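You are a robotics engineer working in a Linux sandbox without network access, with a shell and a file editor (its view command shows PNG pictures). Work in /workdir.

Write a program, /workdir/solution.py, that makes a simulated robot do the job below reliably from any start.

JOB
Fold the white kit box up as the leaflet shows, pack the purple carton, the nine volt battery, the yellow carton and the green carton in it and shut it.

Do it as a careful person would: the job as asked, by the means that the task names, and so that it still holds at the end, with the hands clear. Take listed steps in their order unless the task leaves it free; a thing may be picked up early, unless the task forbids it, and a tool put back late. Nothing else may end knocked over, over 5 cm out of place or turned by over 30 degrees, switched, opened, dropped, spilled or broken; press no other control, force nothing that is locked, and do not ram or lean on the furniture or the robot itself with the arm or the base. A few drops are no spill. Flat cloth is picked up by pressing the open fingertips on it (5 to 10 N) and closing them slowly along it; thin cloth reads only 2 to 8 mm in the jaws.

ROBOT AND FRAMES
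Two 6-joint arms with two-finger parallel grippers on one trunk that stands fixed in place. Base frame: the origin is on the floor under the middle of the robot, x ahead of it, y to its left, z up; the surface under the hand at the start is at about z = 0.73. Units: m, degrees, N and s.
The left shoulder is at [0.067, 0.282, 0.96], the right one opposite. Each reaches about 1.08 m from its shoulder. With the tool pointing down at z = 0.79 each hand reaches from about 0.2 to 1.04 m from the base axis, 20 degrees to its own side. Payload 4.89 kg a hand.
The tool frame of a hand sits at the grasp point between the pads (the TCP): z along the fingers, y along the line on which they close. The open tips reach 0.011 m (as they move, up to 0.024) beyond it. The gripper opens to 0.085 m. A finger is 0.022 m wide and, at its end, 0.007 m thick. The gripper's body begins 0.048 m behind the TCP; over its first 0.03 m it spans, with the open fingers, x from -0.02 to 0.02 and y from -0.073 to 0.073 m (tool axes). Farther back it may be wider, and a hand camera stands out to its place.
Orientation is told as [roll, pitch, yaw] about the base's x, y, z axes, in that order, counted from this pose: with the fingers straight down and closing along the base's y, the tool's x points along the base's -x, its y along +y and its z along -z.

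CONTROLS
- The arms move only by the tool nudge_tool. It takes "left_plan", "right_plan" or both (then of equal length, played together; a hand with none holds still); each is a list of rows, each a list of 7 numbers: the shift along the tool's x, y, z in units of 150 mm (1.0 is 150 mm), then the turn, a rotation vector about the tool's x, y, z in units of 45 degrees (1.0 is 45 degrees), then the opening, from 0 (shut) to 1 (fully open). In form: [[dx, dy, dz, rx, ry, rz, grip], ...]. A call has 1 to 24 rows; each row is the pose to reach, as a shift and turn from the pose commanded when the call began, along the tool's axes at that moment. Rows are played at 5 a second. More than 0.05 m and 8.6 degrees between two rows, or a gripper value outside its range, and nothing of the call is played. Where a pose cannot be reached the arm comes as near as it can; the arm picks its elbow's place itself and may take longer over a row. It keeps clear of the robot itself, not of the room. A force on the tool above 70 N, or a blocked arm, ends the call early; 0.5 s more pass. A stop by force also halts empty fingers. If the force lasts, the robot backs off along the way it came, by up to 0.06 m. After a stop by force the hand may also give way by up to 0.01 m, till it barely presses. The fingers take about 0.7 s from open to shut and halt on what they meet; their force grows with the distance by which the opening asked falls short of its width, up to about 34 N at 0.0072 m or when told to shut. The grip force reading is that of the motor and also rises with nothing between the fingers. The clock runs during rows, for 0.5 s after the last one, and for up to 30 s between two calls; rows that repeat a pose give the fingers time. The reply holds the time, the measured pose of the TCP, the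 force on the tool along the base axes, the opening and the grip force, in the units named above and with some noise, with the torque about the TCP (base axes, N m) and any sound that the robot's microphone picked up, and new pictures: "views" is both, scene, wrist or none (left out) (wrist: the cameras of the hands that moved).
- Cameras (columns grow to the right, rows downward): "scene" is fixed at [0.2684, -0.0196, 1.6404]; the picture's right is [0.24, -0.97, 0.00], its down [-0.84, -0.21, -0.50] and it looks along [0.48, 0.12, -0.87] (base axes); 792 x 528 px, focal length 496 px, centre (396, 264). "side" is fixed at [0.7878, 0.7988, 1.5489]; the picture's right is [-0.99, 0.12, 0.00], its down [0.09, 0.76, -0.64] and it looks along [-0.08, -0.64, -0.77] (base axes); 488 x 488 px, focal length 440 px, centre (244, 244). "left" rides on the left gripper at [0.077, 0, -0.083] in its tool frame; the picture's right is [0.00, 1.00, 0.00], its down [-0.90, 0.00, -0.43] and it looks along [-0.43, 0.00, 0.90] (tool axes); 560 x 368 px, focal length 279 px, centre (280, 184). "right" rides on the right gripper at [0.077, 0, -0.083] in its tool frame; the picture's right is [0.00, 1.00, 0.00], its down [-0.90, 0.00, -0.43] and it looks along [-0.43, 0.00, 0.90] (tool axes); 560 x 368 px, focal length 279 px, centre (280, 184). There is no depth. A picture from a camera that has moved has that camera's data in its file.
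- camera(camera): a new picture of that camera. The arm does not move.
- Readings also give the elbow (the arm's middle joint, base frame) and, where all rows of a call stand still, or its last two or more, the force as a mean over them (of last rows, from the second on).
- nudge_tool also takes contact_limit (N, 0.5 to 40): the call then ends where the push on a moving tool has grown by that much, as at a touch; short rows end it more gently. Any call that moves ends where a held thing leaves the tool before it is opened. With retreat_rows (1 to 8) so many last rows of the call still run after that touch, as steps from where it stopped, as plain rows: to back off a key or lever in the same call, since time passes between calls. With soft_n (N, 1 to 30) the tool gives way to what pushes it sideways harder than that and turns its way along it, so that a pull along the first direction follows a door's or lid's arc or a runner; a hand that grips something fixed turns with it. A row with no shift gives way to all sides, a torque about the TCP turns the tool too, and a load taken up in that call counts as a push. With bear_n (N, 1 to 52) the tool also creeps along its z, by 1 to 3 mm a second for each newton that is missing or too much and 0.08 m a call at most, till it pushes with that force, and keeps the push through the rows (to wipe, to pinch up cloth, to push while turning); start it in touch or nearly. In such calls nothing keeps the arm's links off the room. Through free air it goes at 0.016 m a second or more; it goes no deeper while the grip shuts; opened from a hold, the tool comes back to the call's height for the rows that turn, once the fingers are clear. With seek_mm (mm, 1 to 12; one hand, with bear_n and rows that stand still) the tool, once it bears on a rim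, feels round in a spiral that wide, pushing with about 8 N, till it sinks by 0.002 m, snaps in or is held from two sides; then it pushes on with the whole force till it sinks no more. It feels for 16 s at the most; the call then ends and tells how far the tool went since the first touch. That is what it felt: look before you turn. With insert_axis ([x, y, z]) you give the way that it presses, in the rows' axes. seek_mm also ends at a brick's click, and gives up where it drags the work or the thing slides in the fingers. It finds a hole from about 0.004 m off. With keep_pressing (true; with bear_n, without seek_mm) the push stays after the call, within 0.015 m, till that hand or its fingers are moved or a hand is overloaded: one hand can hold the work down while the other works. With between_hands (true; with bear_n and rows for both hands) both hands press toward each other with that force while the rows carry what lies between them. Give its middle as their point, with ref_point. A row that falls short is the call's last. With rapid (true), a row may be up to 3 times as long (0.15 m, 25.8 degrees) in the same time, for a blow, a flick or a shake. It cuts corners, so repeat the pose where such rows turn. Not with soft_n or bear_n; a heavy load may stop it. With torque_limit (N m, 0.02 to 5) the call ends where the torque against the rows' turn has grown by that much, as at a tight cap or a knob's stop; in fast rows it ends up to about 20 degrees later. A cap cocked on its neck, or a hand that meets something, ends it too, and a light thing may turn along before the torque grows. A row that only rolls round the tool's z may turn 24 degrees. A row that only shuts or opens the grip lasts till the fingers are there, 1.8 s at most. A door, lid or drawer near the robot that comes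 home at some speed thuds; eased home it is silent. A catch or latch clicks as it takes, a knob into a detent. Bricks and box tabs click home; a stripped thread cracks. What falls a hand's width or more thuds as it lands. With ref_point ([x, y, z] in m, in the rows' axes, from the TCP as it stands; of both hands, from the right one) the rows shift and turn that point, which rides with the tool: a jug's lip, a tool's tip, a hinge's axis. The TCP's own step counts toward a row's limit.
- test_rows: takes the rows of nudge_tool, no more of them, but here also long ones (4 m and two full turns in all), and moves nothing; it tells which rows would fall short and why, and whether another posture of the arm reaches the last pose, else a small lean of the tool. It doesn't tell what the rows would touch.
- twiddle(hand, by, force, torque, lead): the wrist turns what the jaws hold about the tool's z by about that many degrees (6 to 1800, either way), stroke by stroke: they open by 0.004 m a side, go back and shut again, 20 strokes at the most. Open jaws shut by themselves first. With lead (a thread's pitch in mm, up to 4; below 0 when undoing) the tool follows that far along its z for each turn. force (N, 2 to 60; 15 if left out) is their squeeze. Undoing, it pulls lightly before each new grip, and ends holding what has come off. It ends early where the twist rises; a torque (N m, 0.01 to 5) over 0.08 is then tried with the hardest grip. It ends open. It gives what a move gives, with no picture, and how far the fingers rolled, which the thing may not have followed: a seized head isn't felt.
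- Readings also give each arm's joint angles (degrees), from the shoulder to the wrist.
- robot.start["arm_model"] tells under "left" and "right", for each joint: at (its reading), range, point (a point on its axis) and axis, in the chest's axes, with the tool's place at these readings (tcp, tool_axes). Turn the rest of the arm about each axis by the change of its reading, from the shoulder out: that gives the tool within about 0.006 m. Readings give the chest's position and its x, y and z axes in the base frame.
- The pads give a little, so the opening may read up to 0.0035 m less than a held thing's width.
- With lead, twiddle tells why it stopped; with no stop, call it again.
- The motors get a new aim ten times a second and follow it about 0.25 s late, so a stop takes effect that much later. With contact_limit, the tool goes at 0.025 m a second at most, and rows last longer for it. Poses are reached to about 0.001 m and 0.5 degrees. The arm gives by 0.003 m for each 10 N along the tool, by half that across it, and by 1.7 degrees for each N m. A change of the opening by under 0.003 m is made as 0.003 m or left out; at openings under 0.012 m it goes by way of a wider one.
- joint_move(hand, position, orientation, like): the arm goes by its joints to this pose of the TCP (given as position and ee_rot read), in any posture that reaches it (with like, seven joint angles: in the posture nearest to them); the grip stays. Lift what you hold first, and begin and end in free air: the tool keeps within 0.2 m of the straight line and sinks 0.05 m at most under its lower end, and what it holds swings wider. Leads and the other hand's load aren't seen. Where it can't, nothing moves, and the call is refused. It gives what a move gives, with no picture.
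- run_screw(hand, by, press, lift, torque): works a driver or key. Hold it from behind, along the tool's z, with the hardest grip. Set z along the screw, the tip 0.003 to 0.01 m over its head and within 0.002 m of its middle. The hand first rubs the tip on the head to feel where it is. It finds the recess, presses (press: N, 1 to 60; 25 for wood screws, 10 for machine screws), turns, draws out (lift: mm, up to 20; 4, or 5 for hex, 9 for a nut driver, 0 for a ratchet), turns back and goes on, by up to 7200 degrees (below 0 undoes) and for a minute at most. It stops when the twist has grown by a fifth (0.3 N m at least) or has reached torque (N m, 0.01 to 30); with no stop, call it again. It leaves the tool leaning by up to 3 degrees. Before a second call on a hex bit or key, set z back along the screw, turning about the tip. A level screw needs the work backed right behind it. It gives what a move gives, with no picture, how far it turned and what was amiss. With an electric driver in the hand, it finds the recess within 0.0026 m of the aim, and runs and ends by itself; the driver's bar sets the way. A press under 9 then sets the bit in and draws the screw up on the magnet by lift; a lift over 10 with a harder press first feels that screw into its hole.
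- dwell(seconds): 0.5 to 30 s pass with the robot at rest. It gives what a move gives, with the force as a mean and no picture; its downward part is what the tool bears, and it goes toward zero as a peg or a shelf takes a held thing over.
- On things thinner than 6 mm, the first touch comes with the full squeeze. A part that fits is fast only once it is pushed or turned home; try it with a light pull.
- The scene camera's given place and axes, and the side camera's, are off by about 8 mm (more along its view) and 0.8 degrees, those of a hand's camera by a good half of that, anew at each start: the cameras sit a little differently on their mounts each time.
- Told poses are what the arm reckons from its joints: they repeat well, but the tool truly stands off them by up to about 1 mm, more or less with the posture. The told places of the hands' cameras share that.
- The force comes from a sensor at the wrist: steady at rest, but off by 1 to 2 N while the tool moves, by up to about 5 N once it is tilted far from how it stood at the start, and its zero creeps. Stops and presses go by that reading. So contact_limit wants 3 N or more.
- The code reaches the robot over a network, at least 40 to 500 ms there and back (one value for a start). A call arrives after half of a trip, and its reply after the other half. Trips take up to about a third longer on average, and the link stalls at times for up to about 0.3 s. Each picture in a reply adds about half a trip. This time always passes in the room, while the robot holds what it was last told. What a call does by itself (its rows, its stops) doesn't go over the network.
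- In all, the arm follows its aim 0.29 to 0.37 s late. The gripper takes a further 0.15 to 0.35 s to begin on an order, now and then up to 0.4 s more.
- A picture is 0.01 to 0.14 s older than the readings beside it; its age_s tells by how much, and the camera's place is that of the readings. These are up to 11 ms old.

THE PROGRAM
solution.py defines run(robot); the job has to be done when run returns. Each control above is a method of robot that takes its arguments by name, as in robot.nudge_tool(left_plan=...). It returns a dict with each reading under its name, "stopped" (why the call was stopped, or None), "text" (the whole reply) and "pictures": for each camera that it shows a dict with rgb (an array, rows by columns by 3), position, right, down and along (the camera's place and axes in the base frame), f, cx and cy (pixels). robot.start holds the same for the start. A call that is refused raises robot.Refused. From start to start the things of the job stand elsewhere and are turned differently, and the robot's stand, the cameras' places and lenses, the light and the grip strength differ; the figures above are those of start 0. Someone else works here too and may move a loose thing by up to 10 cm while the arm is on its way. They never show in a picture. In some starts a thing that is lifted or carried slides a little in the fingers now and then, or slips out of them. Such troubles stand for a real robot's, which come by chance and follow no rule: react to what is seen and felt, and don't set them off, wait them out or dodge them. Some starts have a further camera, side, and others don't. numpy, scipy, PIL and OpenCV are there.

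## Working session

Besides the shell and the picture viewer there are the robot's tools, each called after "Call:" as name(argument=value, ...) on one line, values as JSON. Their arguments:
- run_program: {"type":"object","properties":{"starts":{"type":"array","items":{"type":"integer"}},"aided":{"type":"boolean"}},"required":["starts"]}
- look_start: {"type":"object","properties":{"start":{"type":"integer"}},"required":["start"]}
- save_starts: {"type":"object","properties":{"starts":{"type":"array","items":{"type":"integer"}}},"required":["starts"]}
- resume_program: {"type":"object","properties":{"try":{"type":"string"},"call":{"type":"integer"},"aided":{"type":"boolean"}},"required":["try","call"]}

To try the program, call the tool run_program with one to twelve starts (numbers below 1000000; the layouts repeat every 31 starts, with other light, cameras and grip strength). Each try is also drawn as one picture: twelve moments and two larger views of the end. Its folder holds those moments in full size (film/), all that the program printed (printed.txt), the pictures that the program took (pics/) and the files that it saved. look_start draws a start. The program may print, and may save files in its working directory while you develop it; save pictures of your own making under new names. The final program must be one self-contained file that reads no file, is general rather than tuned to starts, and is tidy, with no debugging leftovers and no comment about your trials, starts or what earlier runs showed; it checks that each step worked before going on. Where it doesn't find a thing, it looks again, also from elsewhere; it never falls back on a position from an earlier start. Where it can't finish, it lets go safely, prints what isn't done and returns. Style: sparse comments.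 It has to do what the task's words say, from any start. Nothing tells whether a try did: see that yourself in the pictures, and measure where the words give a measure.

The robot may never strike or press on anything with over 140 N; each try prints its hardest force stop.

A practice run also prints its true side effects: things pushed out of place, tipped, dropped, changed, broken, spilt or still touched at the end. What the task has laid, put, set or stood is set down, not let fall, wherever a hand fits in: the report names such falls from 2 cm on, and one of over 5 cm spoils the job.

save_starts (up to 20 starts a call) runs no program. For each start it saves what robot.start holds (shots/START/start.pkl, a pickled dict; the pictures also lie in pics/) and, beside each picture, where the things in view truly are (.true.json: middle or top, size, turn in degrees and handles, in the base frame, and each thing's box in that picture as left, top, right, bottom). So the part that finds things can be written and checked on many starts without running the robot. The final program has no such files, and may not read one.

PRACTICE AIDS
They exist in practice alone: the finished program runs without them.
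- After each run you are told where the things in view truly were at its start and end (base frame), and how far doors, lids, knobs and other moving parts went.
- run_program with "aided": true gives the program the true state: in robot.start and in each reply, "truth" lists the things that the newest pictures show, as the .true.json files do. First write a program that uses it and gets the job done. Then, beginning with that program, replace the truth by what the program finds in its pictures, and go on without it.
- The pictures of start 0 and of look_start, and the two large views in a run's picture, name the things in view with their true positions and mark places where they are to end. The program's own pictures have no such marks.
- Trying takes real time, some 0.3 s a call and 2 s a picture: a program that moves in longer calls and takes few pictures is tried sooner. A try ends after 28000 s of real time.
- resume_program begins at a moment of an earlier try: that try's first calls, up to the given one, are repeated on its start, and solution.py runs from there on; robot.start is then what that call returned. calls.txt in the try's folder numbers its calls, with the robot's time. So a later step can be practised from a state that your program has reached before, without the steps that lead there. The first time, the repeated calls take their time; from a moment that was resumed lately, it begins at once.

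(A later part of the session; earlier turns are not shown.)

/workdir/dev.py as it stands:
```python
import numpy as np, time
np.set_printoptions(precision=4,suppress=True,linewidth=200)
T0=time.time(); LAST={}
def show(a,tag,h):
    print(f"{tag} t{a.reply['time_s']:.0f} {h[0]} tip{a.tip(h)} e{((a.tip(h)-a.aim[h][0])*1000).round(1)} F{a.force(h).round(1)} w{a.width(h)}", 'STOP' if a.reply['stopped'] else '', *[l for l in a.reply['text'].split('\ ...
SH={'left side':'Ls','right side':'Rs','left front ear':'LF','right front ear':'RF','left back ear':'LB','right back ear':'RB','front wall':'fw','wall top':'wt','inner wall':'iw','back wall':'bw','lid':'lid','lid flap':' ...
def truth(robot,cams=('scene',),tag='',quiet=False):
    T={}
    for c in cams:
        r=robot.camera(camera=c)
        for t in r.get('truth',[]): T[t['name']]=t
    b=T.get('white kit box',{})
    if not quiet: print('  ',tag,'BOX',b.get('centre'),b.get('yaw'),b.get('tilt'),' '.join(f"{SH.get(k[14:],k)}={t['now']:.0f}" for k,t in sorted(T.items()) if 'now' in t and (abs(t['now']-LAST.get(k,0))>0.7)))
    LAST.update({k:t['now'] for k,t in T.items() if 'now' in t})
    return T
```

```bash
cd /workdir; cat motion.py; cat drive.py; cat res.py; cat ed.py
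```

```text
import re

import numpy as np
from scipy.spatial.transform import Rotation

X, Y, Z = np.eye(3)
DOWN = np.diag([-1.0, 1.0, -1.0])
HANDS = ("left", "right")
SIDE = {"left": 1.0, "right": -1.0}
OTHER = {"left": "right", "right": "left"}
OPEN = 0.085
PAD = 0.011  # half a finger's width


class Trouble(Exception):
    pass


def unit(v):
    v = np.asarray(v, float)
    return v / np.linalg.norm(v)


def heading(degrees):
    a = np.radians(degrees)
    return np.array([np.cos(a), np.sin(a), 0.0])


def bearing(v):
    return np.degrees(np.arctan2(v[1], v[0]))


def wrap(degrees, period=360.0):
    return (degrees + period / 2) % period - period / 2


def tool(camera_side=-X, lean=(0.0, 0.0, 0.0)):
    """Fingers down, the wrist tipped toward `lean` by its length in degrees."""
    x = unit(camera_side)
    upright = np.column_stack([x, np.cross(-Z, x), -Z])
    return Rotation.from_rotvec(np.radians(np.cross(Z, lean))).as_matrix() @ upright


def tip_reach(width):
    """How far the fingertips stand beyond the TCP at this opening."""
    return 0.011 + 0.914 * (np.sqrt(0.0571 ** 2 - (width / 2 - 0.0049) ** 2) - 0.043)


def reach_margin(hand, tip, rot):
    """By how much the arm could stretch further than this pose needs."""
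    side, z = SIDE[hand], rot[:, 2]
    wrist = tip - 0.266 * z - [0.06, 0.42 * side, 0.96]
    radial = np.sqrt(max(wrist[0] ** 2 + wrist[1] ** 2 - 0.134 ** 2, 1e-6))
    ahead = heading(bearing(wrist) + side * np.degrees(np.arctan2(0.134, radial)))
    joint = wrist - 0.0997 * unit(np.cross(z, np.cross(Z, ahead)))
    return 0.8165 - np.hypot(joint @ ahead, joint[2])


def within_reach(hand, tip, rot):
    while reach_margin(hand, tip, rot) < 0.01:
        tip = tip + 0.005 * unit([0.06, 0.42 * SIDE[hand], tip[2]] - tip)
    return tip


class Arms:
    """Moves the hands through waypoints (fingertip, orientation, opening) given in the base frame."""

    def __init__(self, robot):
        self.robot, self.reply = robot, robot.start
        self.aim = {h: [None, None, float(np.clip(self.width(h), 0, OPEN))] for h in HANDS}
        self.sync(*HANDS)

    def rot(self, hand):
        return Rotation.from_euler("xyz", self.reply[hand + "_ee_rot"], degrees=True).as_matrix() @ DOWN

    def tcp(self, hand):
        return np.array(self.reply[hand + "_position"])

    def tip(self, hand):
        return self.tcp(hand) + tip_reach(self.aim[hand][2]) * self.rot(hand)[:, 2]

    def width(self, hand):
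        return self.reply[hand + "_width"]

    def force(self, hand):
        return np.array(self.reply.get(hand + "_mean force", self.reply[hand + "_wrist_force"]))

    def sync(self, *hands):
        for hand in hands:
            self.aim[hand][:2] = self.tip(hand), self.rot(hand)

    def _rows(self, ways, step, turn):
        rows, now = {h: [] for h in ways}, {h: self.aim[h] for h in ways}
        for i in range(max(map(len, ways.values()))):
            goal, spin, count = {}, {}, 1
            for h, way in ways.items():
                point = tuple(way[i]) if i < len(way) else ()
                goal[h] = [old if new is None else new for old, new in zip(now[h], point + (None,) * 3)]
                spin[h] = Rotation.from_matrix(now[h][1].T @ goal[h][1]).as_rotvec()
                count = max(count, np.linalg.norm(goal[h][0] - now[h][0]) / step,
                            np.degrees(np.linalg.norm(spin[h])) / turn)
            count = int(np.ceil(count - 1e-6))
            for h in ways:
                (p0, r0, w0), (p1, _, w1) = now[h], goal[h]
                rows[h] += [[p0 + (p1 - p0) * f, r0 @ Rotation.from_rotvec(spin[h] * f).as_matrix(), w0 + (w1 - w0) * f]
                            for f in np.arange(1, count + 1) / count]
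            now = goal
        return rows

    def _plan(self, hand, rows):
        p0, r0, w0 = self.aim[hand]
        start = p0 - tip_reach(w0) * r0[:, 2]
        return [[*map(float, r0.T @ (p - tip_reach(w) * r[:, 2] - start) / 0.15),
                 *map(float, np.degrees(Rotation.from_matrix(r0.T @ r).as_rotvec()) / 45),
                 float(np.clip(w / OPEN, 0, 1))] for p, r, w in rows]

    def play(self, ways, step=0.035, turn=8.0, check=True, laden=False, **options):
        """True if all rows were played; False after a touch or, when laden, a slip."""
        rows = self._rows(ways, step, turn)
        for first in range(0, max(map(len, rows.values())), 24):
            part = {h: r[first:first + 24] for h, r in rows.items()}
            try:
                self.reply = self.robot.nudge_tool(**{h + "_plan": self._plan(h, r) for h, r in part.items()}, **options)
            except self.robot.Refused as refusal:
                raise Trouble(f"a move was refused: {refusal}")
            for h in part:
                self.aim[h] = list(part[h][-1])
            if self.reply["stopped"]:
                self.sync(*HANDS)
                slipped, row = "left the tool" in self.reply["text"], re.search(r"in row (\d+)", self.reply["text"])
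                if slipped and row and not laden:
                    rest = {h: r[min(first + int(row[1]), len(r)) - 1:] for h, r in rows.items()}
                    return self.play(rest, step, turn, check, **options)
                if slipped or "contact_limit" in options:
                    return False
                raise Trouble(f"a move was stopped: {self.reply['stopped']}")
            for h in part if check and "bear_n" not in options else ():
                if np.linalg.norm(self.tip(h) - self.aim[h][0]) > 0.012 + 0.0004 * np.linalg.norm(self.force(h)):
                    self.sync(*part)
                    raise Trouble(f"the {h} hand fell short of its aim")
        return True

    def arrive(self, hand, *way, **options):
        """Ends at rest in free air, where the reading is the pose commanded."""
        played = self.go(hand, *way, settle=3, **options)
        self.sync(hand)
        return played

    def go(self, hand, *way, settle=0, **options):
        return self.play({hand: list(way) + [()] * settle}, **options)

    def shift(self, hand, by, **options):
        return self.go(hand, (self.aim[hand][0] + by,), **options)

    def grip(self, hand, width, **options):
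        """Sets the opening with the wrist at rest."""
        tip, rot, before = self.aim[hand]
        return self.go(hand, (tip + (tip_reach(width) - tip_reach(before)) * rot[:, 2], rot, width), settle=2, **options)

    def touch(self, hand, by, limit=3):
        return not self.shift(hand, by, step=0.002, contact_limit=limit)

    def route(self, hand, tip, rot, width, height):
        """Up, across with the yaw passing through zero, and down."""
        p0, r0, _ = self.aim[hand]
        high0, high1 = (within_reach(hand, np.append(p[:2], max(p[2], height)), r) for p, r in ((p0, r0), (tip, rot)))
        way = [(high0,)] if height > p0[2] + 0.001 else []
        if abs(bearing(-r0[:, 0]) - bearing(-rot[:, 0])) > 150:
            way.append(((high0 + high1) / 2, DOWN))
        return way + [(high1, rot, width), (tip,)]
"""dev driver: logs truth, saves state after each step, can resume"""
import sys,pickle,time,traceback,os
import job,sight,motion
from job import *
from dev import SH
np.set_printoptions(precision=1,suppress=True,linewidth=200)
class Proxy:
    def __init__(s,r,n=0): s.r=r; s.n=n; s.T={}; s.start=r.start; s.Refused=r.Refused; s.last=r.start; s.fmax=0; s.heard=[]; s.trace=[]; s.t=0
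    def __getattr__(s,k):
        f=getattr(s.r,k)
        def call(**kw):
            s.n+=1; d=f(**kw); s.last=d
            for t in d.get('truth',[]) or []: s.T[t['name']]=t
            for h in HANDS:
                if h+'_wrist_force' in d: s.fmax=max(s.fmax,np.linalg.norm(d[h+'_wrist_force']))
            for l in d['text'].split('\n'):
                if 'short' in l: s.heard.append(f'{s.n}:{l[:160]}')
                if 'heard' in l: s.heard.append(f"{s.n}:{l[6:30]}")
                if 'stopped' in l and 'changed by as much' not in l and ('left the tool' not in l or s.job.carrier): s.heard.append(f"{s.n}:{l[:70]}")
            if 'time_s' in d: s.trace=s.trace[-5:]+[f"    {s.n} {k[:5]} t{d['time_s']:.1f} "+' '.join(f"{h[0]}{np.round(s.job.box.local(np.array(d[h+'_position']))*1000,1) if s.job.box else ''} F{np.array(d[h+'_wrist_force'])} w{d[h+'_width']*1000:.0f}" for h in HANDS)]
            s.t=d.get('time_s',s.t)
            return d
        return call
class Dev(Job):
    LAST={}; LOG=[]
    def angles(s):
        T=s.robot.T; o=' '.join(f"{SH.get(k[14:],k)}={t['now']:.0f}" for k,t in sorted(T.items()) if 'now' in t and abs(t['now']-s.LAST.get(k,0))>1.5)
        s.LAST.update({k:t['now'] for k,t in T.items() if 'now' in t and abs(t['now']-s.LAST.get(k,0))>1.5}); return o
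    def view(s,h):
        v=Job.view(s,h); s.LOG.append((s.robot.n,h,s.arms.width(h),list(s.folded),s.robot.last['pictures'][h],dict(s.robot.T),None if s.box is None else s.box.pose,[(i.pose,i.lift) for i in s.items])); return v
    def refit(s,views):
        b,ag=Job.refit(s,views); t=s.robot.T.get('white kit box')
        e=f"err{b.local(np.array(t['centre']))[:2]*1000} {wrap(b.pose[2]-90-t['yaw']):.1f}" if t else ''
        print(f"  #{s.robot.n} loc{len(views)} ag{ag:.2f} {e} off{s.home.local(b.o)[:2]*1000} {wrap(b.pose[2]-s.home.pose[2]):.1f}",s.angles())
        return b,ag
    def spot(s,item,views,close=False):
        ok=Job.spot(s,item,views,close); t=s.robot.T.get(item.name)
        e=f"err{(item.pose[:2]-t['centre'][:2])*1000} {wrap(item.pose[2]-t['yaw'],180):.0f} z{(t['centre'][2]-TABLE-item.size[2]/2)*1000:.0f}/{item.lift*1000:.0f}" if t and ok else ''
        print(f"  #{s.robot.n} spot {item.name[:4]} {np.round(item.pose[:2],3).tolist() if ok else 'MISS'} {e}"); return ok
    def preload(s,*a):
        r=Job.preload(s,*a); print(f"  preload out{r[0]*1000:.1f} edge{r[1]*1000:.1f}"); return r
    def bear(s,h,f):
        Job.bear(s,h,f)
        if f!=30: s.robot.camera(camera='scene'); print('  bear',f,s.box.local(s.arms.tip(h))*1000,s.arms.force(h),s.angles(),*s.robot.heard); s.robot.heard.clear()
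    def latch(s,h):
        s.robot.camera(camera='scene'); print('  pinched',s.arms.width(h),s.angles()); Job.latch(s,h)
    def withdraw(s):
        print(*s.robot.trace,sep='\n'); print('   ',s.angles()); Job.withdraw(s)
    def hook(s,*a):
        Job.hook(s,*a); print('  hook',s.angles())
    def pull(s): print('  pull'); Job.pull(s)
    def tow(s): print('  tow'); Job.tow(s)
def run(robot,resume=None,until=99,keep=True,cls=Dev):
    first=0; p=Proxy(robot); j=cls(p); p.job=j; out=sys.stdout; sys.stdout=open('log.txt','w',buffering=1); k=0; ok=False
    if resume:
        first,p.n,state,aim=pickle.load(open(resume,'rb')); j.__dict__.update(state)
    steps=list(j.steps())
    try:
        for k in range(first,min(until,len(steps))):
            name,step=steps[k]; p.fmax=0
            ok=j.attempt(name,step)
            print(f"[{k}] {name} {'ok' if ok else 'FAILED'} call {p.n} t{p.t:.0f} F{p.fmax:.0f}",*p.heard,j.angles(),flush=True); p.heard.clear()
            if k==1: print('  home',j.home.pose.round(3).tolist(),'edge',round(j.table.edge,3),'end',round(j.table.end,3))
            if not ok: break
            pickle.dump((k+1,p.n,{a:b for a,b in j.__dict__.items() if a not in('robot','arms')},j.arms.aim),open(f'state{k+1}.pkl','wb'))
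    except Exception: print(traceback.format_exc()[-900:])
    if keep: pickle.dump((j.lenses,j.LOG),open('views.pkl','wb'))
    sys.stdout=out; print('ended at step',k,ok)
import sys,re
run,k=sys.argv[1],int(sys.argv[2]); until=sys.argv[3] if len(sys.argv)>3 else '99'
open('solution.py','w').write(f"import sys; sys.path.insert(0,'/workdir')\nimport drive\ndef run(robot): drive.run(robot,'/workdir/runs/{run}/state{k}.pkl',until={until})\n" if k else f"import sys; sys.path.insert(0,'/workdir')\nimport drive\ndef run(robot): drive.run(robot,until={until})\n")
if k: print([l[:70] for l in open(f'runs/{run}/log.txt') if l.startswith(f'[{k-1}]')])
class F:
    def __init__(s,p): s.p=p; s.s=open(p).read()
    def sub(s,a,b,n=1):
        assert a in s.s,a
        s.s=s.s.replace(a,b,n); open(s.p,'w').write(s.s)
    def cut(s,a,b,new):
        i=s.s.index(a); k=s.s.index(b,i); s.s=s.s[:i]+new+s.s[k:]; open(s.p,'w').write(s.s)
```

```bash
cd /workdir; cat sight.py
```

```text
import cv2
from scipy.optimize import least_squares, minimize
from motion import *

TABLE, CARD = 0.73, 0.003
HALF_X, HALF_Y = 0.0864, 0.0817
WALL, EAR_Y = 0.048, 0.0783
SIDE_LENGTH, WING_LENGTH = 0.0486, 0.040
WING_X, INNER_Y, FLAP_Y = 0.082, -0.1364, 0.2825

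# One half of each panel's free outline, front to back, in the box's axes.
OUTLINE = {
    "inner crease": [(0, -0.1825), (0.031, -0.1825), (0.032, -0.1855), (0.064, -0.1855), (0.065, -0.1825), (0.081, -0.1825),
              (0.0835, -0.14)],
    "side": [(0.09, -0.1385), (0.1228, -0.1385), (0.1328, -0.1175), (0.1328, -0.08), (0.1348, -0.079), (0.1348, 0.079),
             (0.1328, 0.08), (0.1328, 0.1135), (0.123, 0.1338), (0.09, 0.1338)],
    "wing": [(0.088, 0.1365), (0.1025, 0.146), (0.1223, 0.178), (0.1223, 0.2605), (0.086, 0.2752)],
    "flap": [(0.0775, 0.284), (0.066, 0.3226), (0, 0.3226)],
}
# The lines that a fold adds to the outline: the feet of the walls that face the cameras, and the far wall's rim.
RAISED = {"near side": [[(-0.0879, 0.075, 0.0015), (-0.0879, -0.075, 0.0015)]],
          "inner wall": [[(-0.08, -0.0842, 0.0015), (0.08, -0.0842, 0.0015)], [(0.0855, -0.07, 0.05), (0.0855, 0.07, 0.05)]]}
FINGER = np.array([(140, 220), (202, 220), (202, 290), (165, 368), (0, 368), (0, 292), (70, 290)])


def mirrored(half):
    return np.vstack([half, np.multiply(half, [-1, 1])[::-1]])


BLANK = mirrored(np.vstack(list(OUTLINE.values())))


class Frame:
    """The box's axes: x away from the robot, y from the front wall to the lid."""

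    def __init__(self, pose):
        self.pose = np.array(pose, float)
        self.o, self.y = np.array([pose[0], pose[1], TABLE]), heading(pose[2])
        self.front, self.back = HANDS[::-1] if self.y[1] > 0 else HANDS
        self.x = np.cross(self.y, Z) * SIDE[self.back]
        self.axes = np.array([self.x, self.y, Z])

    def at(self, x, y, z=0.0):
        return self.place(np.array([x, y, z]))

    def place(self, points):
        return self.o + points @ self.axes[:np.shape(points)[-1]]

    def local(self, points):
        return (points - self.o) @ self.axes.T

    def tool(self, camera_side=(-1, 0), lean=(0, 0)):
        return tool(camera_side @ self.axes[:2], lean @ self.axes[:2])

    def moved(self, x, y):
        return Frame((*self.at(x, y)[:2], self.pose[2]))

    def way_to(self, goal):
        change = np.append(goal.pose[:2] - self.pose[:2], wrap(goal.pose[2] - self.pose[2]))
        return [Frame(self.pose + part * change) for part in np.linspace(0, 1, 8)]


class Lens:
    """What has been learnt about one wrist camera: how it sits on its mount and what white looks like."""

    def __init__(self):
        self.mount, self.white = np.zeros(6), None


class View:
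    def __init__(self, picture, lens, opening=OPEN):
        self.lens, self.rgb = lens, cv2.GaussianBlur(np.asarray(picture["rgb"], np.float32), (0, 0), 0.7)
        self.told = np.array(picture["position"])
        self.axes = np.column_stack([picture[k] for k in ("right", "down", "along")])
        self.f, self.centre = picture["f"], np.array([picture["cx"], picture["cy"]]) - 0.5
        self.clear = np.zeros(self.rgb.shape[:2], np.float32)
        self.clear[2:-6, 2:-2] = 1
        finger = FINGER + np.outer(FINGER[:, 0] > 150, [int((OPEN - opening) * 1150), 0])
        cv2.fillPoly(self.clear, [finger, finger * [-1, 1] + [self.rgb.shape[1], 0]], 0)
        if lens.white is None:
            blue = self.rgb[..., 2]
            lens.white = np.median(self.rgb[blue >= np.percentile(blue, 94)], axis=0)

    def project(self, points):
        mount = self.lens.mount
        p = ((points - self.told) @ self.axes - mount[:3]) @ Rotation.from_rotvec(mount[3:]).as_matrix()
        return self.centre + self.f * p[..., :2] / np.maximum(p[..., 2:], 1e-3)

    def ground(self, pixel, height):
        mount = self.lens.mount
        eye = self.told + self.axes @ mount[:3]
        ray = self.axes @ Rotation.from_rotvec(mount[3:]).apply(np.append((pixel - self.centre) / self.f, 1))
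        return eye + ray * (height - eye[2]) / ray[2]

    def sample(self, pixels):
        """Colours as parts of white, and whether they are in sight."""
        at = pixels.astype(np.float32).reshape(len(pixels), -1, 2)
        colour, seen = (cv2.remap(image, at, None, cv2.INTER_LINEAR) for image in (self.rgb, self.clear))
        return colour.reshape(*pixels.shape[:-1], 3) / self.lens.white, seen.reshape(pixels.shape[:-1]) > 0.99

    def colours(self, points):
        return self.sample(self.project(points))


CELL = 0.004
GRID = np.stack([*np.meshgrid(np.arange(0.3, 1.3, CELL), np.arange(-0.8, 0.8, CELL), indexing="ij"),
                 np.full((250, 400), TABLE)], axis=-1)


def cells(points):
    """Column and row in GRID."""
    return np.round((points[..., :2] - GRID[0, 0, :2]) / CELL).astype(np.int32)[..., ::-1]


def mosaic(views, measure):
    """The mean of a measure of colour over the views that show each cell, and how many do."""
    shots = [view.colours(GRID) for view in views]
    count = sum(seen.astype(int) for _, seen in shots)
    return (sum(measure(colour) * seen for colour, seen in shots) / np.maximum(count, 1)).astype(np.float32), count


def cardness(colour):
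    return np.clip((colour[..., 2] / np.maximum(colour[..., 0], 0.55) - 0.72) * 6, -1, 1)


def edge_points(lines, spacing=0.005):
    """Points along lines that have the card on their left, with the way out from it."""
    points, outward = [], []
    for line in lines:
        for p, q in zip(line[:-1], line[1:]):
            count = int((np.linalg.norm(q - p) - 0.004) / spacing) + 1
            points += [(p + q) / 2 + (k - (count - 1) / 2) * spacing * unit(q - p) for k in range(count)]
            outward += [np.cross(unit(q - p), Z)] * count
    return np.array(points), np.array(outward)


def box_edges(folded=()):
    """The outline of what still lies flat and of what stands."""
    lines = [np.array(line) for name in folded for line in RAISED.get(name, ())]
    for name, line in OUTLINE.items():
        line = np.column_stack([line, np.full(len(line), CARD)])
        for half, points in ("far", line), ("near", line[::-1] * [-1, 1, 1]):
            if name not in folded and f"{half} {name}" not in folded:
                lines.append(points)
    if "near wing" in folded and "back" not in folded:
        lines.append(np.array([(-WING_X - CARD / 2, y, CARD / 2) for y in (0.27, 0.14)]))
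    return edge_points(lines)


def spot_box(views, edges, near=None):
    """A rough pose of the box, anywhere or not far from `near`, and how well it matches."""
    card, _ = mosaic(views, cardness)
    points, outward = edges
    floor = np.mgrid[-0.07:0.07:0.01, -0.07:0.07:0.01, 0:1].reshape(3, -1).T
    bands = [np.vstack([points + way * step * outward for step in (0.004, 0.008, 0.012)]) for way in (-1, 1)]
    allowed = near is None or np.linalg.norm(GRID - near.o, axis=-1) < 0.16
    best, half = (-1.0, None), 92
    for yaw in np.arange(1, 360, 2) if near is None else near.pose[2] + np.arange(-40, 41, 2):
        shape = np.zeros((2 * half + 1,) * 2, np.float32)
        for part, weight in (bands[0], 0.3), (floor, 0.2), (bands[1], -0.5):
            index = np.round(Frame((0, 0, yaw)).place(part)[:, :2] / CELL).astype(int) + half
            np.add.at(shape, tuple(index.T), weight / len(part))
        score = cv2.filter2D(card, -1, shape, borderType=cv2.BORDER_CONSTANT) * allowed
        i = np.unravel_index(score.argmax(), score.shape)
        if score[i] > best[0]:
            best = score[i], (*GRID[i][:2], yaw)
    return Frame(best[1]), best[0]


def match_edges(view, points, outward, reach):
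    """Where the white ends near each point: the pixels, the normals, which were found and which are in sight."""
    pixels = view.project(points)
    along = view.project(points + 0.001 * np.cross(Z, outward)) - pixels
    normal = along[:, ::-1] * [1, -1] / (np.linalg.norm(along, axis=1, keepdims=True) + 1e-9)
    normal *= np.sign(np.sum(normal * (view.project(points + 0.001 * outward) - pixels), axis=1, keepdims=True))
    steps = np.arange(-reach - 2, reach + 2.1, 0.5)
    colour, seen = view.sample(pixels[:, None] + steps[:, None] * normal[:, None])
    white = colour[..., 2] - 0.6 * colour[..., 0]  # about zero on wood, in light or shade
    drop = white[:, :-4] - white[:, 4:]
    rows, i = np.arange(len(points)), drop[:, 1:-1].argmax(axis=1) + 1
    before, peak, after = drop[rows, i - 1], drop[rows, i], drop[rows, i + 1]
    offset = steps[i + 2] + 0.25 * np.clip((before - after) / np.minimum(before - 2 * peak + after, -1e-6), -1, 1)
    inside, facing = white[rows, np.maximum(i - 2, 0)], np.sum((view.told - points) * outward, axis=1)
    hidden = (points[:, 2] < TABLE + 0.9 * CARD) & (facing < 0.01) | (points[:, 2] > TABLE + 2 * CARD) & (facing > -0.01)
    in_sight = seen.all(axis=1) & ~hidden
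    found = in_sight & (peak > np.maximum(0.25 * inside, 0.025)) & (peak >= np.maximum(before, after))
    return pixels + offset[:, None] * normal, normal, found, in_sight


def fit_box(views, box, edges, lenses=(), reaches=(12, 8, 4, 2)):
    """Refines the box's pose, and the mounts of `lenses`; also gives the share of the edges in sight that agree."""
    points, outward = edges
    spread = np.tile([0.003] * 3 + [0.006] * 3, len(lenses))
    state = np.concatenate([box.pose] + [lens.mount for lens in lenses])

    def apply(state):
        for lens, mount in zip(lenses, state[3:].reshape(-1, 6)):
            lens.mount = mount
        return Frame(state[:3])

    def misses(state):
        placed = apply(state).place(points)
        return np.concatenate([np.sum((view.project(placed) - pixels) * normal, axis=1)[found]
                               for view, (pixels, normal, found, _) in zip(views, matches)])

    for reach in reaches:
        frame = apply(state)
        matches = [match_edges(view, frame.place(points), outward @ frame.axes, reach) for view in views]
        state = least_squares(lambda s: np.concatenate([misses(s), 0.3 * (s[:3] - box.pose) / [0.01, 0.01, 3], s[3:] / spread]),
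                              state, loss="soft_l1", f_scale=reach / 6, x_scale=np.append([0.002, 0.002, 0.5], spread)).x
    return apply(state), np.sum(np.abs(misses(state)) < 1) / max(sum(match[3].sum() for match in matches), 40)


def is_shut(view, box):
    """A lid that stands up would hide the top edges of the far and the back wall."""
    for line in [(0.0879, -0.07), (0.0879, 0.07)], [(0.07, 0.0832), (-0.07, 0.0832)]:
        points, outward = edge_points([np.column_stack([line, [0.051] * 2])])
        if match_edges(view, box.place(points), outward @ box.axes, 4)[2].mean() < 0.6:
            return False
    return True


def fill(points, grow=0.0):
    """The cells inside a polygon, grown by so many metres."""
    mask = cv2.fillPoly(np.zeros(GRID.shape[:2], np.uint8), [cells(points)], 1)
    return distance_to(mask) <= grow


def distance_to(mask):
    return cv2.distanceTransform(np.uint8(mask == 0), cv2.DIST_L2, 5) * CELL


def chroma(colour):
    logs = np.log(colour + 0.02)
    return logs[..., ::2] - logs[..., 1:2]


def balance(views, box):
    """Takes each camera's white from the blank."""
    points = GRID[fill(box.place(0.8 * BLANK))]
    for lens in {view.lens for view in views}:
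        shots = [view.colours(points) for view in views if view.lens is lens]
        lens.white = lens.white * np.percentile(np.vstack([colour[seen] for colour, seen in shots]), 60, axis=0)


class Table:
    """The table's near edge, its right end, the bare wood and the leaflet."""

    def __init__(self, views, box):
        blank = fill(box.place(BLANK), 0.008)
        shots = [view.colours(GRID[fill(box.place(BLANK), 0.05) & ~blank]) for view in views]
        around = np.vstack([colour[seen] for colour, seen in shots])
        self.wood = np.median(around[(around[:, 0] > 1.3 * around[:, 2]) & (around[:, 0] > 0.4)], axis=0)
        share, count = mosaic(views, self.woodness)
        signs, middle = np.where((count > 0) & ~blank, 2 * share - 1, 0), box.at(0, 0.07)
        self.inward, self.edge = self._border(signs, middle, np.arange(-60, 60, 0.5), 0.34)
        self.along, self.end = self._border(signs, middle, [bearing(self.inward) + 90], 0.7)
        self.top = self.inside(GRID) > 0
        self.bare = self.top & ((share > 0.3) | blank)
        grey, _ = mosaic(views, lambda colour: np.linalg.norm(chroma(colour), axis=-1) < 0.2)
        paper = cv2.morphologyEx(np.uint8(self.top & ~self.bare & (grey > 0.4)), cv2.MORPH_OPEN, np.ones((17, 17)))
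        for _ in range(8):
            paper = cv2.dilate(paper, np.ones((3, 3))) & ~self.bare
        self.leaflet = distance_to(paper)

    def inside(self, points):
        return np.minimum(points @ self.inward - self.edge, points @ self.along - self.end)

    def woodness(self, colour):
        tint = np.linalg.norm(chroma(colour) - chroma(self.wood), axis=-1)
        return np.clip((0.27 - tint) / 0.1, 0, 1) * np.clip((colour[..., 0] / self.wood[0] - 0.45) / 0.2, 0, 1)

    @staticmethod
    def _border(signs, middle, angles, farthest):
        """The straight line behind which the wood begins: its inward normal and its offset."""
        points, values, best = GRID[signs != 0] - middle, signs[signs != 0], (-np.inf,)
        for angle in angles:
            profile, bins = np.histogram(points @ heading(angle), np.arange(-farthest, 0, 0.002), weights=values)
            score = np.convolve(profile, np.repeat([1, -1], 12), "valid")
            best = max(best, (score.max(), angle, bins[score.argmax() + 12]))
        return heading(best[1]), middle @ heading(best[1]) + best[2]


def lookup(chart, points):
    column, row = np.moveaxis(np.clip(cells(points), 0, np.array(chart.shape[::-1]) - 1), -1, 0)
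    return chart[row, column]


CORNERS = np.array([(x, y, z) for z in (0, 1) for x, y in ((0.5, 0.5), (-0.5, 0.5), (-0.5, -0.5), (0.5, -0.5))])


class Item:
    def __init__(self, name, size, hues, saturations):
        self.name, self.size, self.hues, self.saturations = name, np.array(size), hues, saturations
        self.pose, self.lift = None, 0.0

    @property
    def foot(self):
        return np.array([self.pose[0], self.pose[1], TABLE])

    def corners(self, pose=None, lift=0.0):
        x, y, yaw = self.pose if pose is None else pose
        return [x, y, TABLE + lift] + (CORNERS * self.size) @ np.array([heading(yaw), heading(yaw + 90), Z])

    def patches(self, view):
        """The outlines of the patches that have the item's colour, without and with its shaded sides."""
        hsv = cv2.cvtColor(np.float32(view.rgb / view.lens.white), cv2.COLOR_RGB2HSV)
        shaded = cv2.inRange(hsv, (0, 0, 0), (360, 1, 0.27)) & np.uint8(255 * view.clear)
        for saturation in self.saturations:
            mask = cv2.inRange(hsv, (self.hues[0], saturation, 0.08), (self.hues[1], 1, 9))
            mask = cv2.morphologyEx(cv2.medianBlur(mask, 3), cv2.MORPH_CLOSE, np.ones((5, 5)))
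            grown = mask.copy()
            for _ in range(int(0.011 * view.f / (view.told[2] - TABLE))):
                grown |= cv2.dilate(grown, np.ones((3, 3))) & shaded
            for image in [mask] + [grown] * int(grown.sum() > 1.02 * mask.sum()):
                for contour in cv2.findContours(image, cv2.RETR_EXTERNAL, cv2.CHAIN_APPROX_SIMPLE)[0]:
                    if cv2.contourArea(contour) > 80:
                        yield np.float32(cv2.convexHull(contour)[:, 0])

    def overlap(self, view, patch, pose, lift):
        shape = cv2.convexHull(np.float32(view.project(self.corners(pose, lift))))
        common = cv2.intersectConvexConvex(shape, patch)[0]
        return common / (cv2.contourArea(patch) + cv2.contourArea(shape) - common)

    def sightings(self, view, whole):
        """Poses at which the item would fill a patch of its colour, with how well it does."""
        for patch in self.patches(view):
            if whole and not view.sample(patch + 2 * np.sign(patch - patch.mean(axis=0)))[1].all():
                continue

            def miss(pose):
                return -self.overlap(view, patch, pose, self.lift)

            middle = view.ground((patch.min(axis=0) + patch.max(axis=0)) / 2, TABLE + self.lift + self.size[2] / 2)
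            best = min((np.append(middle[:2], yaw) for yaw in range(0, 180, 10)), key=miss)
            for guess in (best, best + [0, 0, 90]) if miss(best) < -0.5 else ():
                simplex = guess + np.vstack([np.zeros(3), np.diag([0.003, 0.003, 6])])
                fit = minimize(miss, guess, method="Nelder-Mead", options={"initial_simplex": simplex, "maxfev": 90})
                yield -fit.fun, fit.x

    def slide(self, view, base, along, yaw):
        """How far from `base` the held item sits between the pads."""
        fits = [(self.overlap(view, patch, np.append((base + by * along)[:2], yaw), base[2] - TABLE), by)
                for patch in self.patches(view) for by in np.arange(-0.025, 0.0251, 0.001)]
        return max(fits + [(0.65, 0.0)])[1]


def make_items():
    return [Item("purple carton", (0.060, 0.053, 0.017), (225, 280), (0.18, 0.09)),
            Item("nine volt battery", (0.049, 0.026, 0.018), (175, 210), (0.25, 0.11)),
            Item("yellow carton", (0.062, 0.036, 0.020), (37, 58), (0.45, 0.17)),
            Item("green carton", (0.066, 0.044, 0.018), (120, 165), (0.2, 0.09))]
```

```bash
cd /workdir; sed -n 1,340p job.py
```

```text
from collections import namedtuple
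from sight import *

OVERHANG = 0.061  # from the table's edge to the middle of the box while it is folded
WORK = np.array([(-0.14, -0.19), (-0.02, -0.26), (0.02, -0.26), (0.04, -0.19), (0.135, -0.14), (0.17, -0.03),
                 (0.185, 0.2), (0.07, 0.33), (0, 0.355), (-0.14, 0.33)])
SWEPT = mirrored([(0.09, -0.19), (0.125, -0.17), (0.14, -0.12), (0.145, 0.16), (0.125, 0.265), (0.07, 0.325)])
SURVEY = [(0.62, 0.24, 1.03, 5), (0.86, 0.30, 1.02, -5), (0.72, 0.42, 1.0, 0)]
FURTHER = [(0.68, 0.16, 1.03, 0), (0.86, 0.44, 1.0, -10), (0.55, 0.38, 1.0, 0), (0.84, 0.19, 1.02, -12)]

# For each fold: which hand works, where and how it leans; then where the other holds, its camera side, lean and opening.
Stage = namedtuple("Stage", "worker point lean spot camera_side tilt opening")
STAGES = {
    "far side": Stage("front", (0.153, -0.03), (0, 0), (-0.042, -0.03), (-1, 0), (-25, 0), 0.07),
    "near side": Stage("back", (-0.135, 0), (-40, 0), (0.03, 0), (-1, 0), (20, 0), OPEN),
    "front ears": Stage("front", (0.135, -0.1), (0, 0), (0, 0.15), (0, 1), (0, 0), 0.07),
    "back ears": Stage("back", (0.135, 0.1), (0, 0), (0, -0.15), (0, -1), (0, 0), 0.07),
    "inner crease": Stage("front", (-0.085, -0.17), (-50, 0), (0, -0.1228), (0, 1), (0, -2), 0.04),
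    "front wall": Stage("front", (-0.085, -0.117), (-50, 0), (0, 0.022), (0, 1), (0, 27), 0.06),
    "inner wall": Stage("front", (-0.035, -0.08), (-22, 0), (0, 0.022), (0, 1), (0, 27), 0.06),
    "far wing": Stage("back", (0.14, 0.22), (0, 0), (-0.042, 0.22), (-1, 0), (-25, 0), 0.07),
    "near wing": Stage("front", (-0.122, 0.22), (-40, 0), (0.03, 0.22), (-1, 0), (20, 0), 0.07),
    "flap": Stage("back", (0, 0.34), (0, 0), (0, 0.18), (0, -1), (0, -20), 0.07),
    "back": Stage("back", (-0.085, 0.118), (-50, 0), (0, 0), (0, -1), (0, -15), 0.06),
}
TRAY_STAGES, LID_STAGES = list(STAGES)[:7], list(STAGES)[7:]
SLOTS = [(-0.036, 0.026), (-0.036, -0.034), (0.036, -0.03), (0.036, 0.028)]
GRIP_HEIGHT = 0.0065


def casting(box, name):
    """The reach to spare in this fold and the hand that works; the hands swap if that helps a short reach."""
    stage = STAGES[name]
    work = box.at(*stage.point), box.tool(lean=stage.lean)
    hold = box.at(*stage.spot), box.tool(stage.camera_side, stage.tilt)
    wrists = [tip - 0.266 * rot[:, 2] for tip, rot in (work, hold)]

    def spare(worker):
        uncrossed = SIDE[worker] * (wrists[0] - wrists[1])[1] + 0.06
        off_trunk = np.linalg.norm(wrists[0][:2]) - 0.33
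        return min(reach_margin(worker, *work), reach_margin(OTHER[worker], *hold), uncrossed, off_trunk, 0.015)

    usual = getattr(box, stage.worker)
    worker = max((usual, OTHER[usual]), key=spare)
    return spare(worker), worker


def best_shift(home):
    """The least move along the table's edge that brings the lid within reach."""
    shifted = [home.moved(0, -shift) for shift in np.arange(0, 0.111, 0.01)]
    return max(((min(casting(box, name)[0] for name in LID_STAGES), box) for box in shifted), key=lambda pair: pair[0])


class Bench:
    """Keeps track of the box and the things on the table, and moves them."""

    def __init__(self, robot):
        self.robot, self.arms = robot, Arms(robot)
        self.lenses = {hand: Lens() for hand in HANDS}
        self.items, self.folded = make_items(), []
        self.table = self.box = self.home = self.carrier = None

    def view(self, hand):
        return View(self.robot.camera(camera=hand)["pictures"][hand], self.lenses[hand], self.arms.width(hand))

    def overlook(self, x, y, z, lean):
        a = self.arms
        a.play({h: a.route(h, np.array([x, y * SIDE[h], z]), tool(-X, lean * X), OPEN, 1.0) + [()] * 3 for h in HANDS},
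               step=0.045)
        a.sync(*HANDS)
        return [self.view(hand) for hand in HANDS]

    def survey(self):
        """Finds the blank, calibrates the wrist cameras on it, and maps the table."""
        a = self.arms
        views = [view for pose in SURVEY for view in self.overlook(*pose)]
        box, match = spot_box(views, box_edges())
        for pose in FURTHER:
            if match < 0.4:
                views += self.overlook(*pose)
                box, match = spot_box(views, box_edges())
        if match < 0.4:
            raise Trouble("the flat box was not found")
        middle = np.minimum(box.at(0, 0.07), [0.8, np.inf, TABLE])
        for hand in HANDS:
            aside = a.aim[hand]
            for yaw, height in (75, 0.2), (0, 0.15), (-75, 0.2):
                ahead = heading(yaw * SIDE[hand])
                a.arrive(hand, (within_reach(hand, middle + 0.02 * ahead + height * Z, tool(-ahead)), tool(-ahead)), step=0.045)
                views.append(self.view(hand))
            a.go(hand, (np.array([0.66, 0.42 * SIDE[hand], 1.0]), DOWN), step=0.045)
        balance(views, box)
        self.box, agreement = fit_box(views, box, box_edges(), list(self.lenses.values()))
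        if agreement < 0.6:
            raise Trouble("the box's outline was not clear")
        self.table = Table(views, self.box)
        for item in self.items:
            if not self.spot(item, views):
                self.search(item)

    def spot(self, item, views, close=False):
        hits = [(match, pose) for view in views for match, pose in item.sightings(view, not close)
                if match > 0.65 and self.table.inside(np.append(pose[:2], 0)) > 0
                and (not close or np.linalg.norm(pose[:2] - item.pose[:2]) < 0.16)]
        if hits:
            item.pose = max(hits, key=lambda hit: hit[0])[1]
        return bool(hits)

    def search(self, item):
        if not any(self.spot(item, self.overlook(*pose)) for pose in SURVEY + FURTHER):
            raise Trouble(f"the {item.name} was not found")

    def refit(self, views):
        """The pose at which the box's edges best agree with these views, and how well they do."""
        edges = box_edges(self.folded)
        fits = [fit_box(views, self.box, edges, reaches=reaches) for reaches in ((4, 2), (12, 8, 4, 2))]
        if max(agreement for _, agreement in fits) < 0.75:
            fits.append(fit_box(views, spot_box(views, edges, self.box)[0], edges))
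        return max(fits, key=lambda fit: fit[1])

    def locate(self):
        for pose in [None] + FURTHER:
            if pose is None:
                self.rest(*HANDS)
            hands = [self.box.front] if "back" in self.folded else HANDS
            box, agreement = self.refit(self.overlook(*pose) if pose else [self.view(hand) for hand in hands])
            if agreement > 0.55:
                self.box = box
                return box
        raise Trouble("the box's edges were not found")

    def headroom(self, hand):
        """A height at which this hand passes over the box."""
        return TABLE + (0.22 if "back" in self.folded and hand == self.box.back else 0.1)

    def rest(self, *hands):
        """Each hand waits at its end of the box, with its camera on it."""
        a, home, ways = self.arms, self.home, {}
        for hand in hands:
            end, y = (-1, -0.21) if hand == home.front else (1, 0.38)
            side = unit([-0.4, end])
            tip, rot = home.at(-0.07, y, 0.2), home.tool(side, 26 * side)
            if np.linalg.norm(a.aim[hand][0] - tip) > 0.005:
                ways[hand] = a.route(hand, tip, rot, OPEN, self.headroom(hand)) + [()] * 3
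        if ways:
            a.play(ways, step=0.045)
            a.sync(*ways)

    def let_go(self, hand):
        a = self.arms
        a.sync(hand)
        a.arrive(hand, (a.aim[hand][0] + 0.025 * Z,), (a.aim[hand][0] + 0.1 * Z,), check=False)

    def pull(self):
        """Slides the flat box to its place with a fingertip in a corner of its outline near each end."""
        a, box, ways = self.arms, self.box, {}
        for hand, x, y, gap in (box.front, 0.0835, -0.147, (0.008, -0.005)), (box.back, 0.1005, 0.139, (0.0165, 0.007)):
            across = 1 if (self.home.at(0, y) - box.at(0, y)) @ (box.x + self.home.x) < 0.004 else -1

            def pose(frame, lean, out=0, height=0.0):
                rot, slope = frame.tool(lean=(-lean, 0)), np.radians(lean)
                corner = frame.at(across * (x + out * gap[0] + 0.002 * np.tan(slope)), y + out * gap[1], height)
                return corner - across * PAD * rot[:, 0], rot

            def fits(lean):
                tip, rot = pose(box, lean, 1)
                return reach_margin(hand, tip, rot) > 0.008 and lookup(self.table.leaflet, tip - 0.08 * rot[:, 2]) > 0.07

            lean = next(filter(fits, range(0, 36, 5)), 35) if across > 0 else 0
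            a.arrive(hand, *a.route(hand, *pose(box, lean, 1, 0.02), 0.0, TABLE + 0.08))
            a.touch(hand, -0.025 * Z)
            height = a.aim[hand][0][2] - pose(box, lean)[0][2] + 0.0005
            ways[hand] = ([pose(box, lean, 1, height)] + [pose(frame, lean, 0, height) for frame in box.way_to(self.home)]
                          + [pose(self.home, lean, 1, height), pose(self.home, lean, 1, 0.06)])
        a.play({hand: way[:-2] + [()] * 2 for hand, way in ways.items()}, step=0.008)
        self.box = self.home
        a.play({hand: way[-2:] for hand, way in ways.items()}, step=0.012)

    def tow(self):
        """Slides the box to its place by its far wall."""
        a, box = self.arms, self.box

        def poses(hand):
            side = (0, -1 if hand == box.front else 1)
            return [(frame.at(HALF_X, 0, 0.028), frame.tool(side)) for frame in box.way_to(self.home)]

        hand = max((box.front, box.back), key=lambda hand: min(0.01, *(reach_margin(hand, *pose) for pose in poses(hand))))
        a.arrive(hand, *a.route(hand, *poses(hand)[0], 0.04, self.headroom(hand)))
        a.grip(hand, 0.0)
        a.go(hand, *poses(hand), step=0.008, settle=2)
        self.box = self.home
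        self.release(hand, 0.04)

    def square(self):
        """Sees where the box is and, if it is not in its place at the table's edge, brings it there."""
        for _ in range(6):
            box = self.locate()
            front, middle, lid = (self.home.local(box.at(0, y)) for y in (-0.17, 0, 0.22))
            if abs(middle[0]) < 0.005 and abs(lid[0]) < 0.007 and abs(front[0]) < 0.007 and abs(middle[1]) < 0.015:
                return box
            if self.folded:
                self.tow()
            elif not self.clear_way():
                self.pull()
        raise Trouble("the box would not slide to its place")

    def taken(self, home):
        """How far each cell is from where the box will slide and the hands will work."""
        zone = fill(home.place(WORK))
        for frame in self.box.way_to(home):
            zone |= fill(frame.place(SWEPT))
        return distance_to(zone)

    def in_the_way(self, item, taken):
        return lookup(taken, item.corners()).min() < 0.012 or lookup(taken, item.foot) < 0.03

    def parking(self, hand, near, taken, others):
        """The nearest free spot on this hand's side, or None."""
        free = ((taken > 0.055) & (self.table.inside(GRID) > 0.045) & (self.table.leaflet > 0.085)
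                & (distance_to(~self.table.bare) > 0.04) & (GRID[..., 1] * SIDE[hand] > 0.08)
                & (np.linalg.norm(GRID[..., :2] - [0.06, 0.42 * SIDE[hand]], axis=-1) < 0.895))
        for foot in others:
            free &= np.linalg.norm(GRID - foot, axis=-1) > 0.1
        spots = GRID[free]
        return spots[np.linalg.norm(spots - near, axis=1).argmin()] if len(spots) else None

    def choose_home(self):
        """Picks the place at the table's edge that is within reach and needs the fewest things moved."""
        table, options = self.table, []
        for item in self.items:
            table.bare |= fill(item.corners()[:4], 0.03) & table.top
        yaw = bearing(table.along * np.sign(table.along @ self.box.y))
        for along in np.arange(table.end + 0.2, table.end + 0.7, 0.01):
            home = Frame((*((table.edge + OVERHANG) * table.inward + along * table.along)[:2], yaw))
            if table.inside(np.array([home.at(0, -0.225), home.at(0, 0.365)])).min() < 0:
                continue
            lid_reach, lid_home = best_shift(home)
            reach = min(lid_reach, *(casting(home, name)[0] for name in TRAY_STAGES))
            cost = 400 * (0.015 - reach) + 10 * abs(home.at(0, 0.06)[1]) + 10 * np.linalg.norm(lid_home.o - home.o)
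            options.append((cost, home))

        def total(option):
            cost, home = option
            taken, feet = self.taken(home), [item.foot for item in self.items]
            for i, item in enumerate(self.items):
                if self.in_the_way(item, taken):
                    spot = self.parking(HANDS[int(item.pose[1] < 0)], feet[i], taken, feet[:i] + feet[i + 1:])
                    cost, feet[i] = (cost + 1.5, feet[i]) if spot is None else (cost + 0.4, spot)
            return cost

        self.home = min(sorted(options, key=lambda option: option[0])[:18], key=total)[1]

    def clear_way(self):
        taken = self.taken(self.home)
        blocking = [item for item in self.items if self.in_the_way(item, taken)]
        for item in blocking:
            self.park(item)
        return blocking

    def stance(self, item):
        """The best way to take the item: hand, fingertip, orientation and the width gripped."""
        box, options = self.box, []
        room = self.table.leaflet
        if "back" in self.folded:
            room = np.minimum(room, distance_to(fill(box.place(mirrored([(0.085, 0.135), (0.085, 0.245)])))))
        for hand in HANDS:
            for turn in 0, 90, 180, 270:
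                ahead, width = heading(item.pose[2] + turn), item.size[1 if turn % 180 == 0 else 0]
                for lean in (0, 10, 20, 30) if abs(bearing(ahead)) < 130 else ():
                    rot = tool(-ahead, -lean * ahead)
                    tip = item.foot + (item.lift + GRIP_HEIGHT + 0.6 * PAD * np.sin(np.radians(lean))) * Z
                    reach = min(reach_margin(hand, tip - gap * rot[:, 2], rot) for gap in (0, 0.1))
                    bulk = tip + np.array([(0.105, 0, -0.12), (0, 0.075, -0.06), (0, -0.075, -0.06)]) @ rot.T
                    cost = (lean / 30 + 0.8 * (turn % 180 > 0) + abs(bearing(ahead)) / 400
                            + abs(wrap(bearing(ahead) - bearing(-self.arms.aim[hand][1][:, 0]))) / 600
                            + 200 * max(0, 0.012 - reach) + 50 * max(0, 0.025 - lookup(room, bulk).min())
                            - 2 * SIDE[hand] * np.clip(item.pose[1] / 0.08, -1, 1))
                    options.append((cost, hand, tip, rot, width))
        return min(options, key=lambda option: option[0])[1:]

    def approach(self, item):
        """Brings a hand just over the item, following it if it has moved."""
        a, gap, before = self.arms, 0.11, None
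        for _ in range(9):
            hand, tip, rot, _ = self.stance(item)
            self.rest(OTHER[hand])
            height = self.headroom(hand) if hand != before else a.aim[hand][0][2] * (gap > 0.1)
            a.arrive(hand, *a.route(hand, tip - gap * rot[:, 2], rot, OPEN, height))
            before = hand
            if not self.spot(item, [self.view(hand)], close=True):
                if gap < 0.1:
                    gap = 0.11
                    continue
                self.search(item)
                before = None
                continue
            stance = self.stance(item)
            settled = stance[0] == hand and np.linalg.norm(stance[1] - tip) < 0.025 and np.abs(stance[2] - rot).max() < 0.3
            if settled and gap < 0.1:
                return stance
            gap = 0.06 if settled else 0.11
        raise Trouble(f"no hand could be brought over the {item.name}")

    def take(self, item):
        """Lifts the item; returns the hand, the width gripped and the fingertips' height over the item's base."""
        a = self.arms
        for _ in range(5):
            hand, tip, rot, width = self.approach(item)
            opening = min(OPEN, width + (0.013 if item.lift else 0.026))
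            ready = tip - (tip_reach(width) - tip_reach(opening)) * rot[:, 2]
            a.go(hand, (ready - 0.05 * rot[:, 2], rot, opening))
            if a.go(hand, (ready,), step=0.005, settle=1, contact_limit=5):
                a.grip(hand, width - 0.006)
                self.carrier, height = hand, a.tip(hand)[2] - TABLE - item.lift
                if abs(a.width(hand) - width) < 0.0035 and self.carry([(a.aim[hand][0] + 0.03 * Z,)], width, step=0.008):
                    return hand, width, height
            self.release(hand, opening)
        raise Trouble(f"the {item.name} could not be picked up")

    def carry(self, way, width, **options):
        """False if the thing has slipped out."""
        a, hand = self.arms, self.carrier
        return a.arrive(hand, *way, laden=True, **options) and a.width(hand) > width - 0.0035

    def release(self, hand, opening):
        a = self.arms
        a.grip(hand, opening, check=False)
        self.carrier = None
        a.arrive(hand, (a.aim[hand][0] - 0.07 * a.aim[hand][1][:, 2],), check=False)

    def set_down(self, item, goal, rot, hold, clearance):
        """Carries the item to `goal`, a point of the surface it is to lie on, and feels it down. False after a slip."""
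        a, (hand, width, height) = self.arms, hold
        way, along = a.route(hand, goal + (height + 0.06) * Z, rot, None, clearance), unit(rot[:, 0] * [1, 1, 0])
        yaw = bearing(along) + 90 * (width > item.size[1])
        for low in False, True:
            if not self.carry(way, width, step=0.025 if len(way) > 1 else 0.005):
                break
            tip = a.aim[hand][0]
            over = goal - item.slide(self.view(hand), tip - height * Z, along, yaw) * along
```

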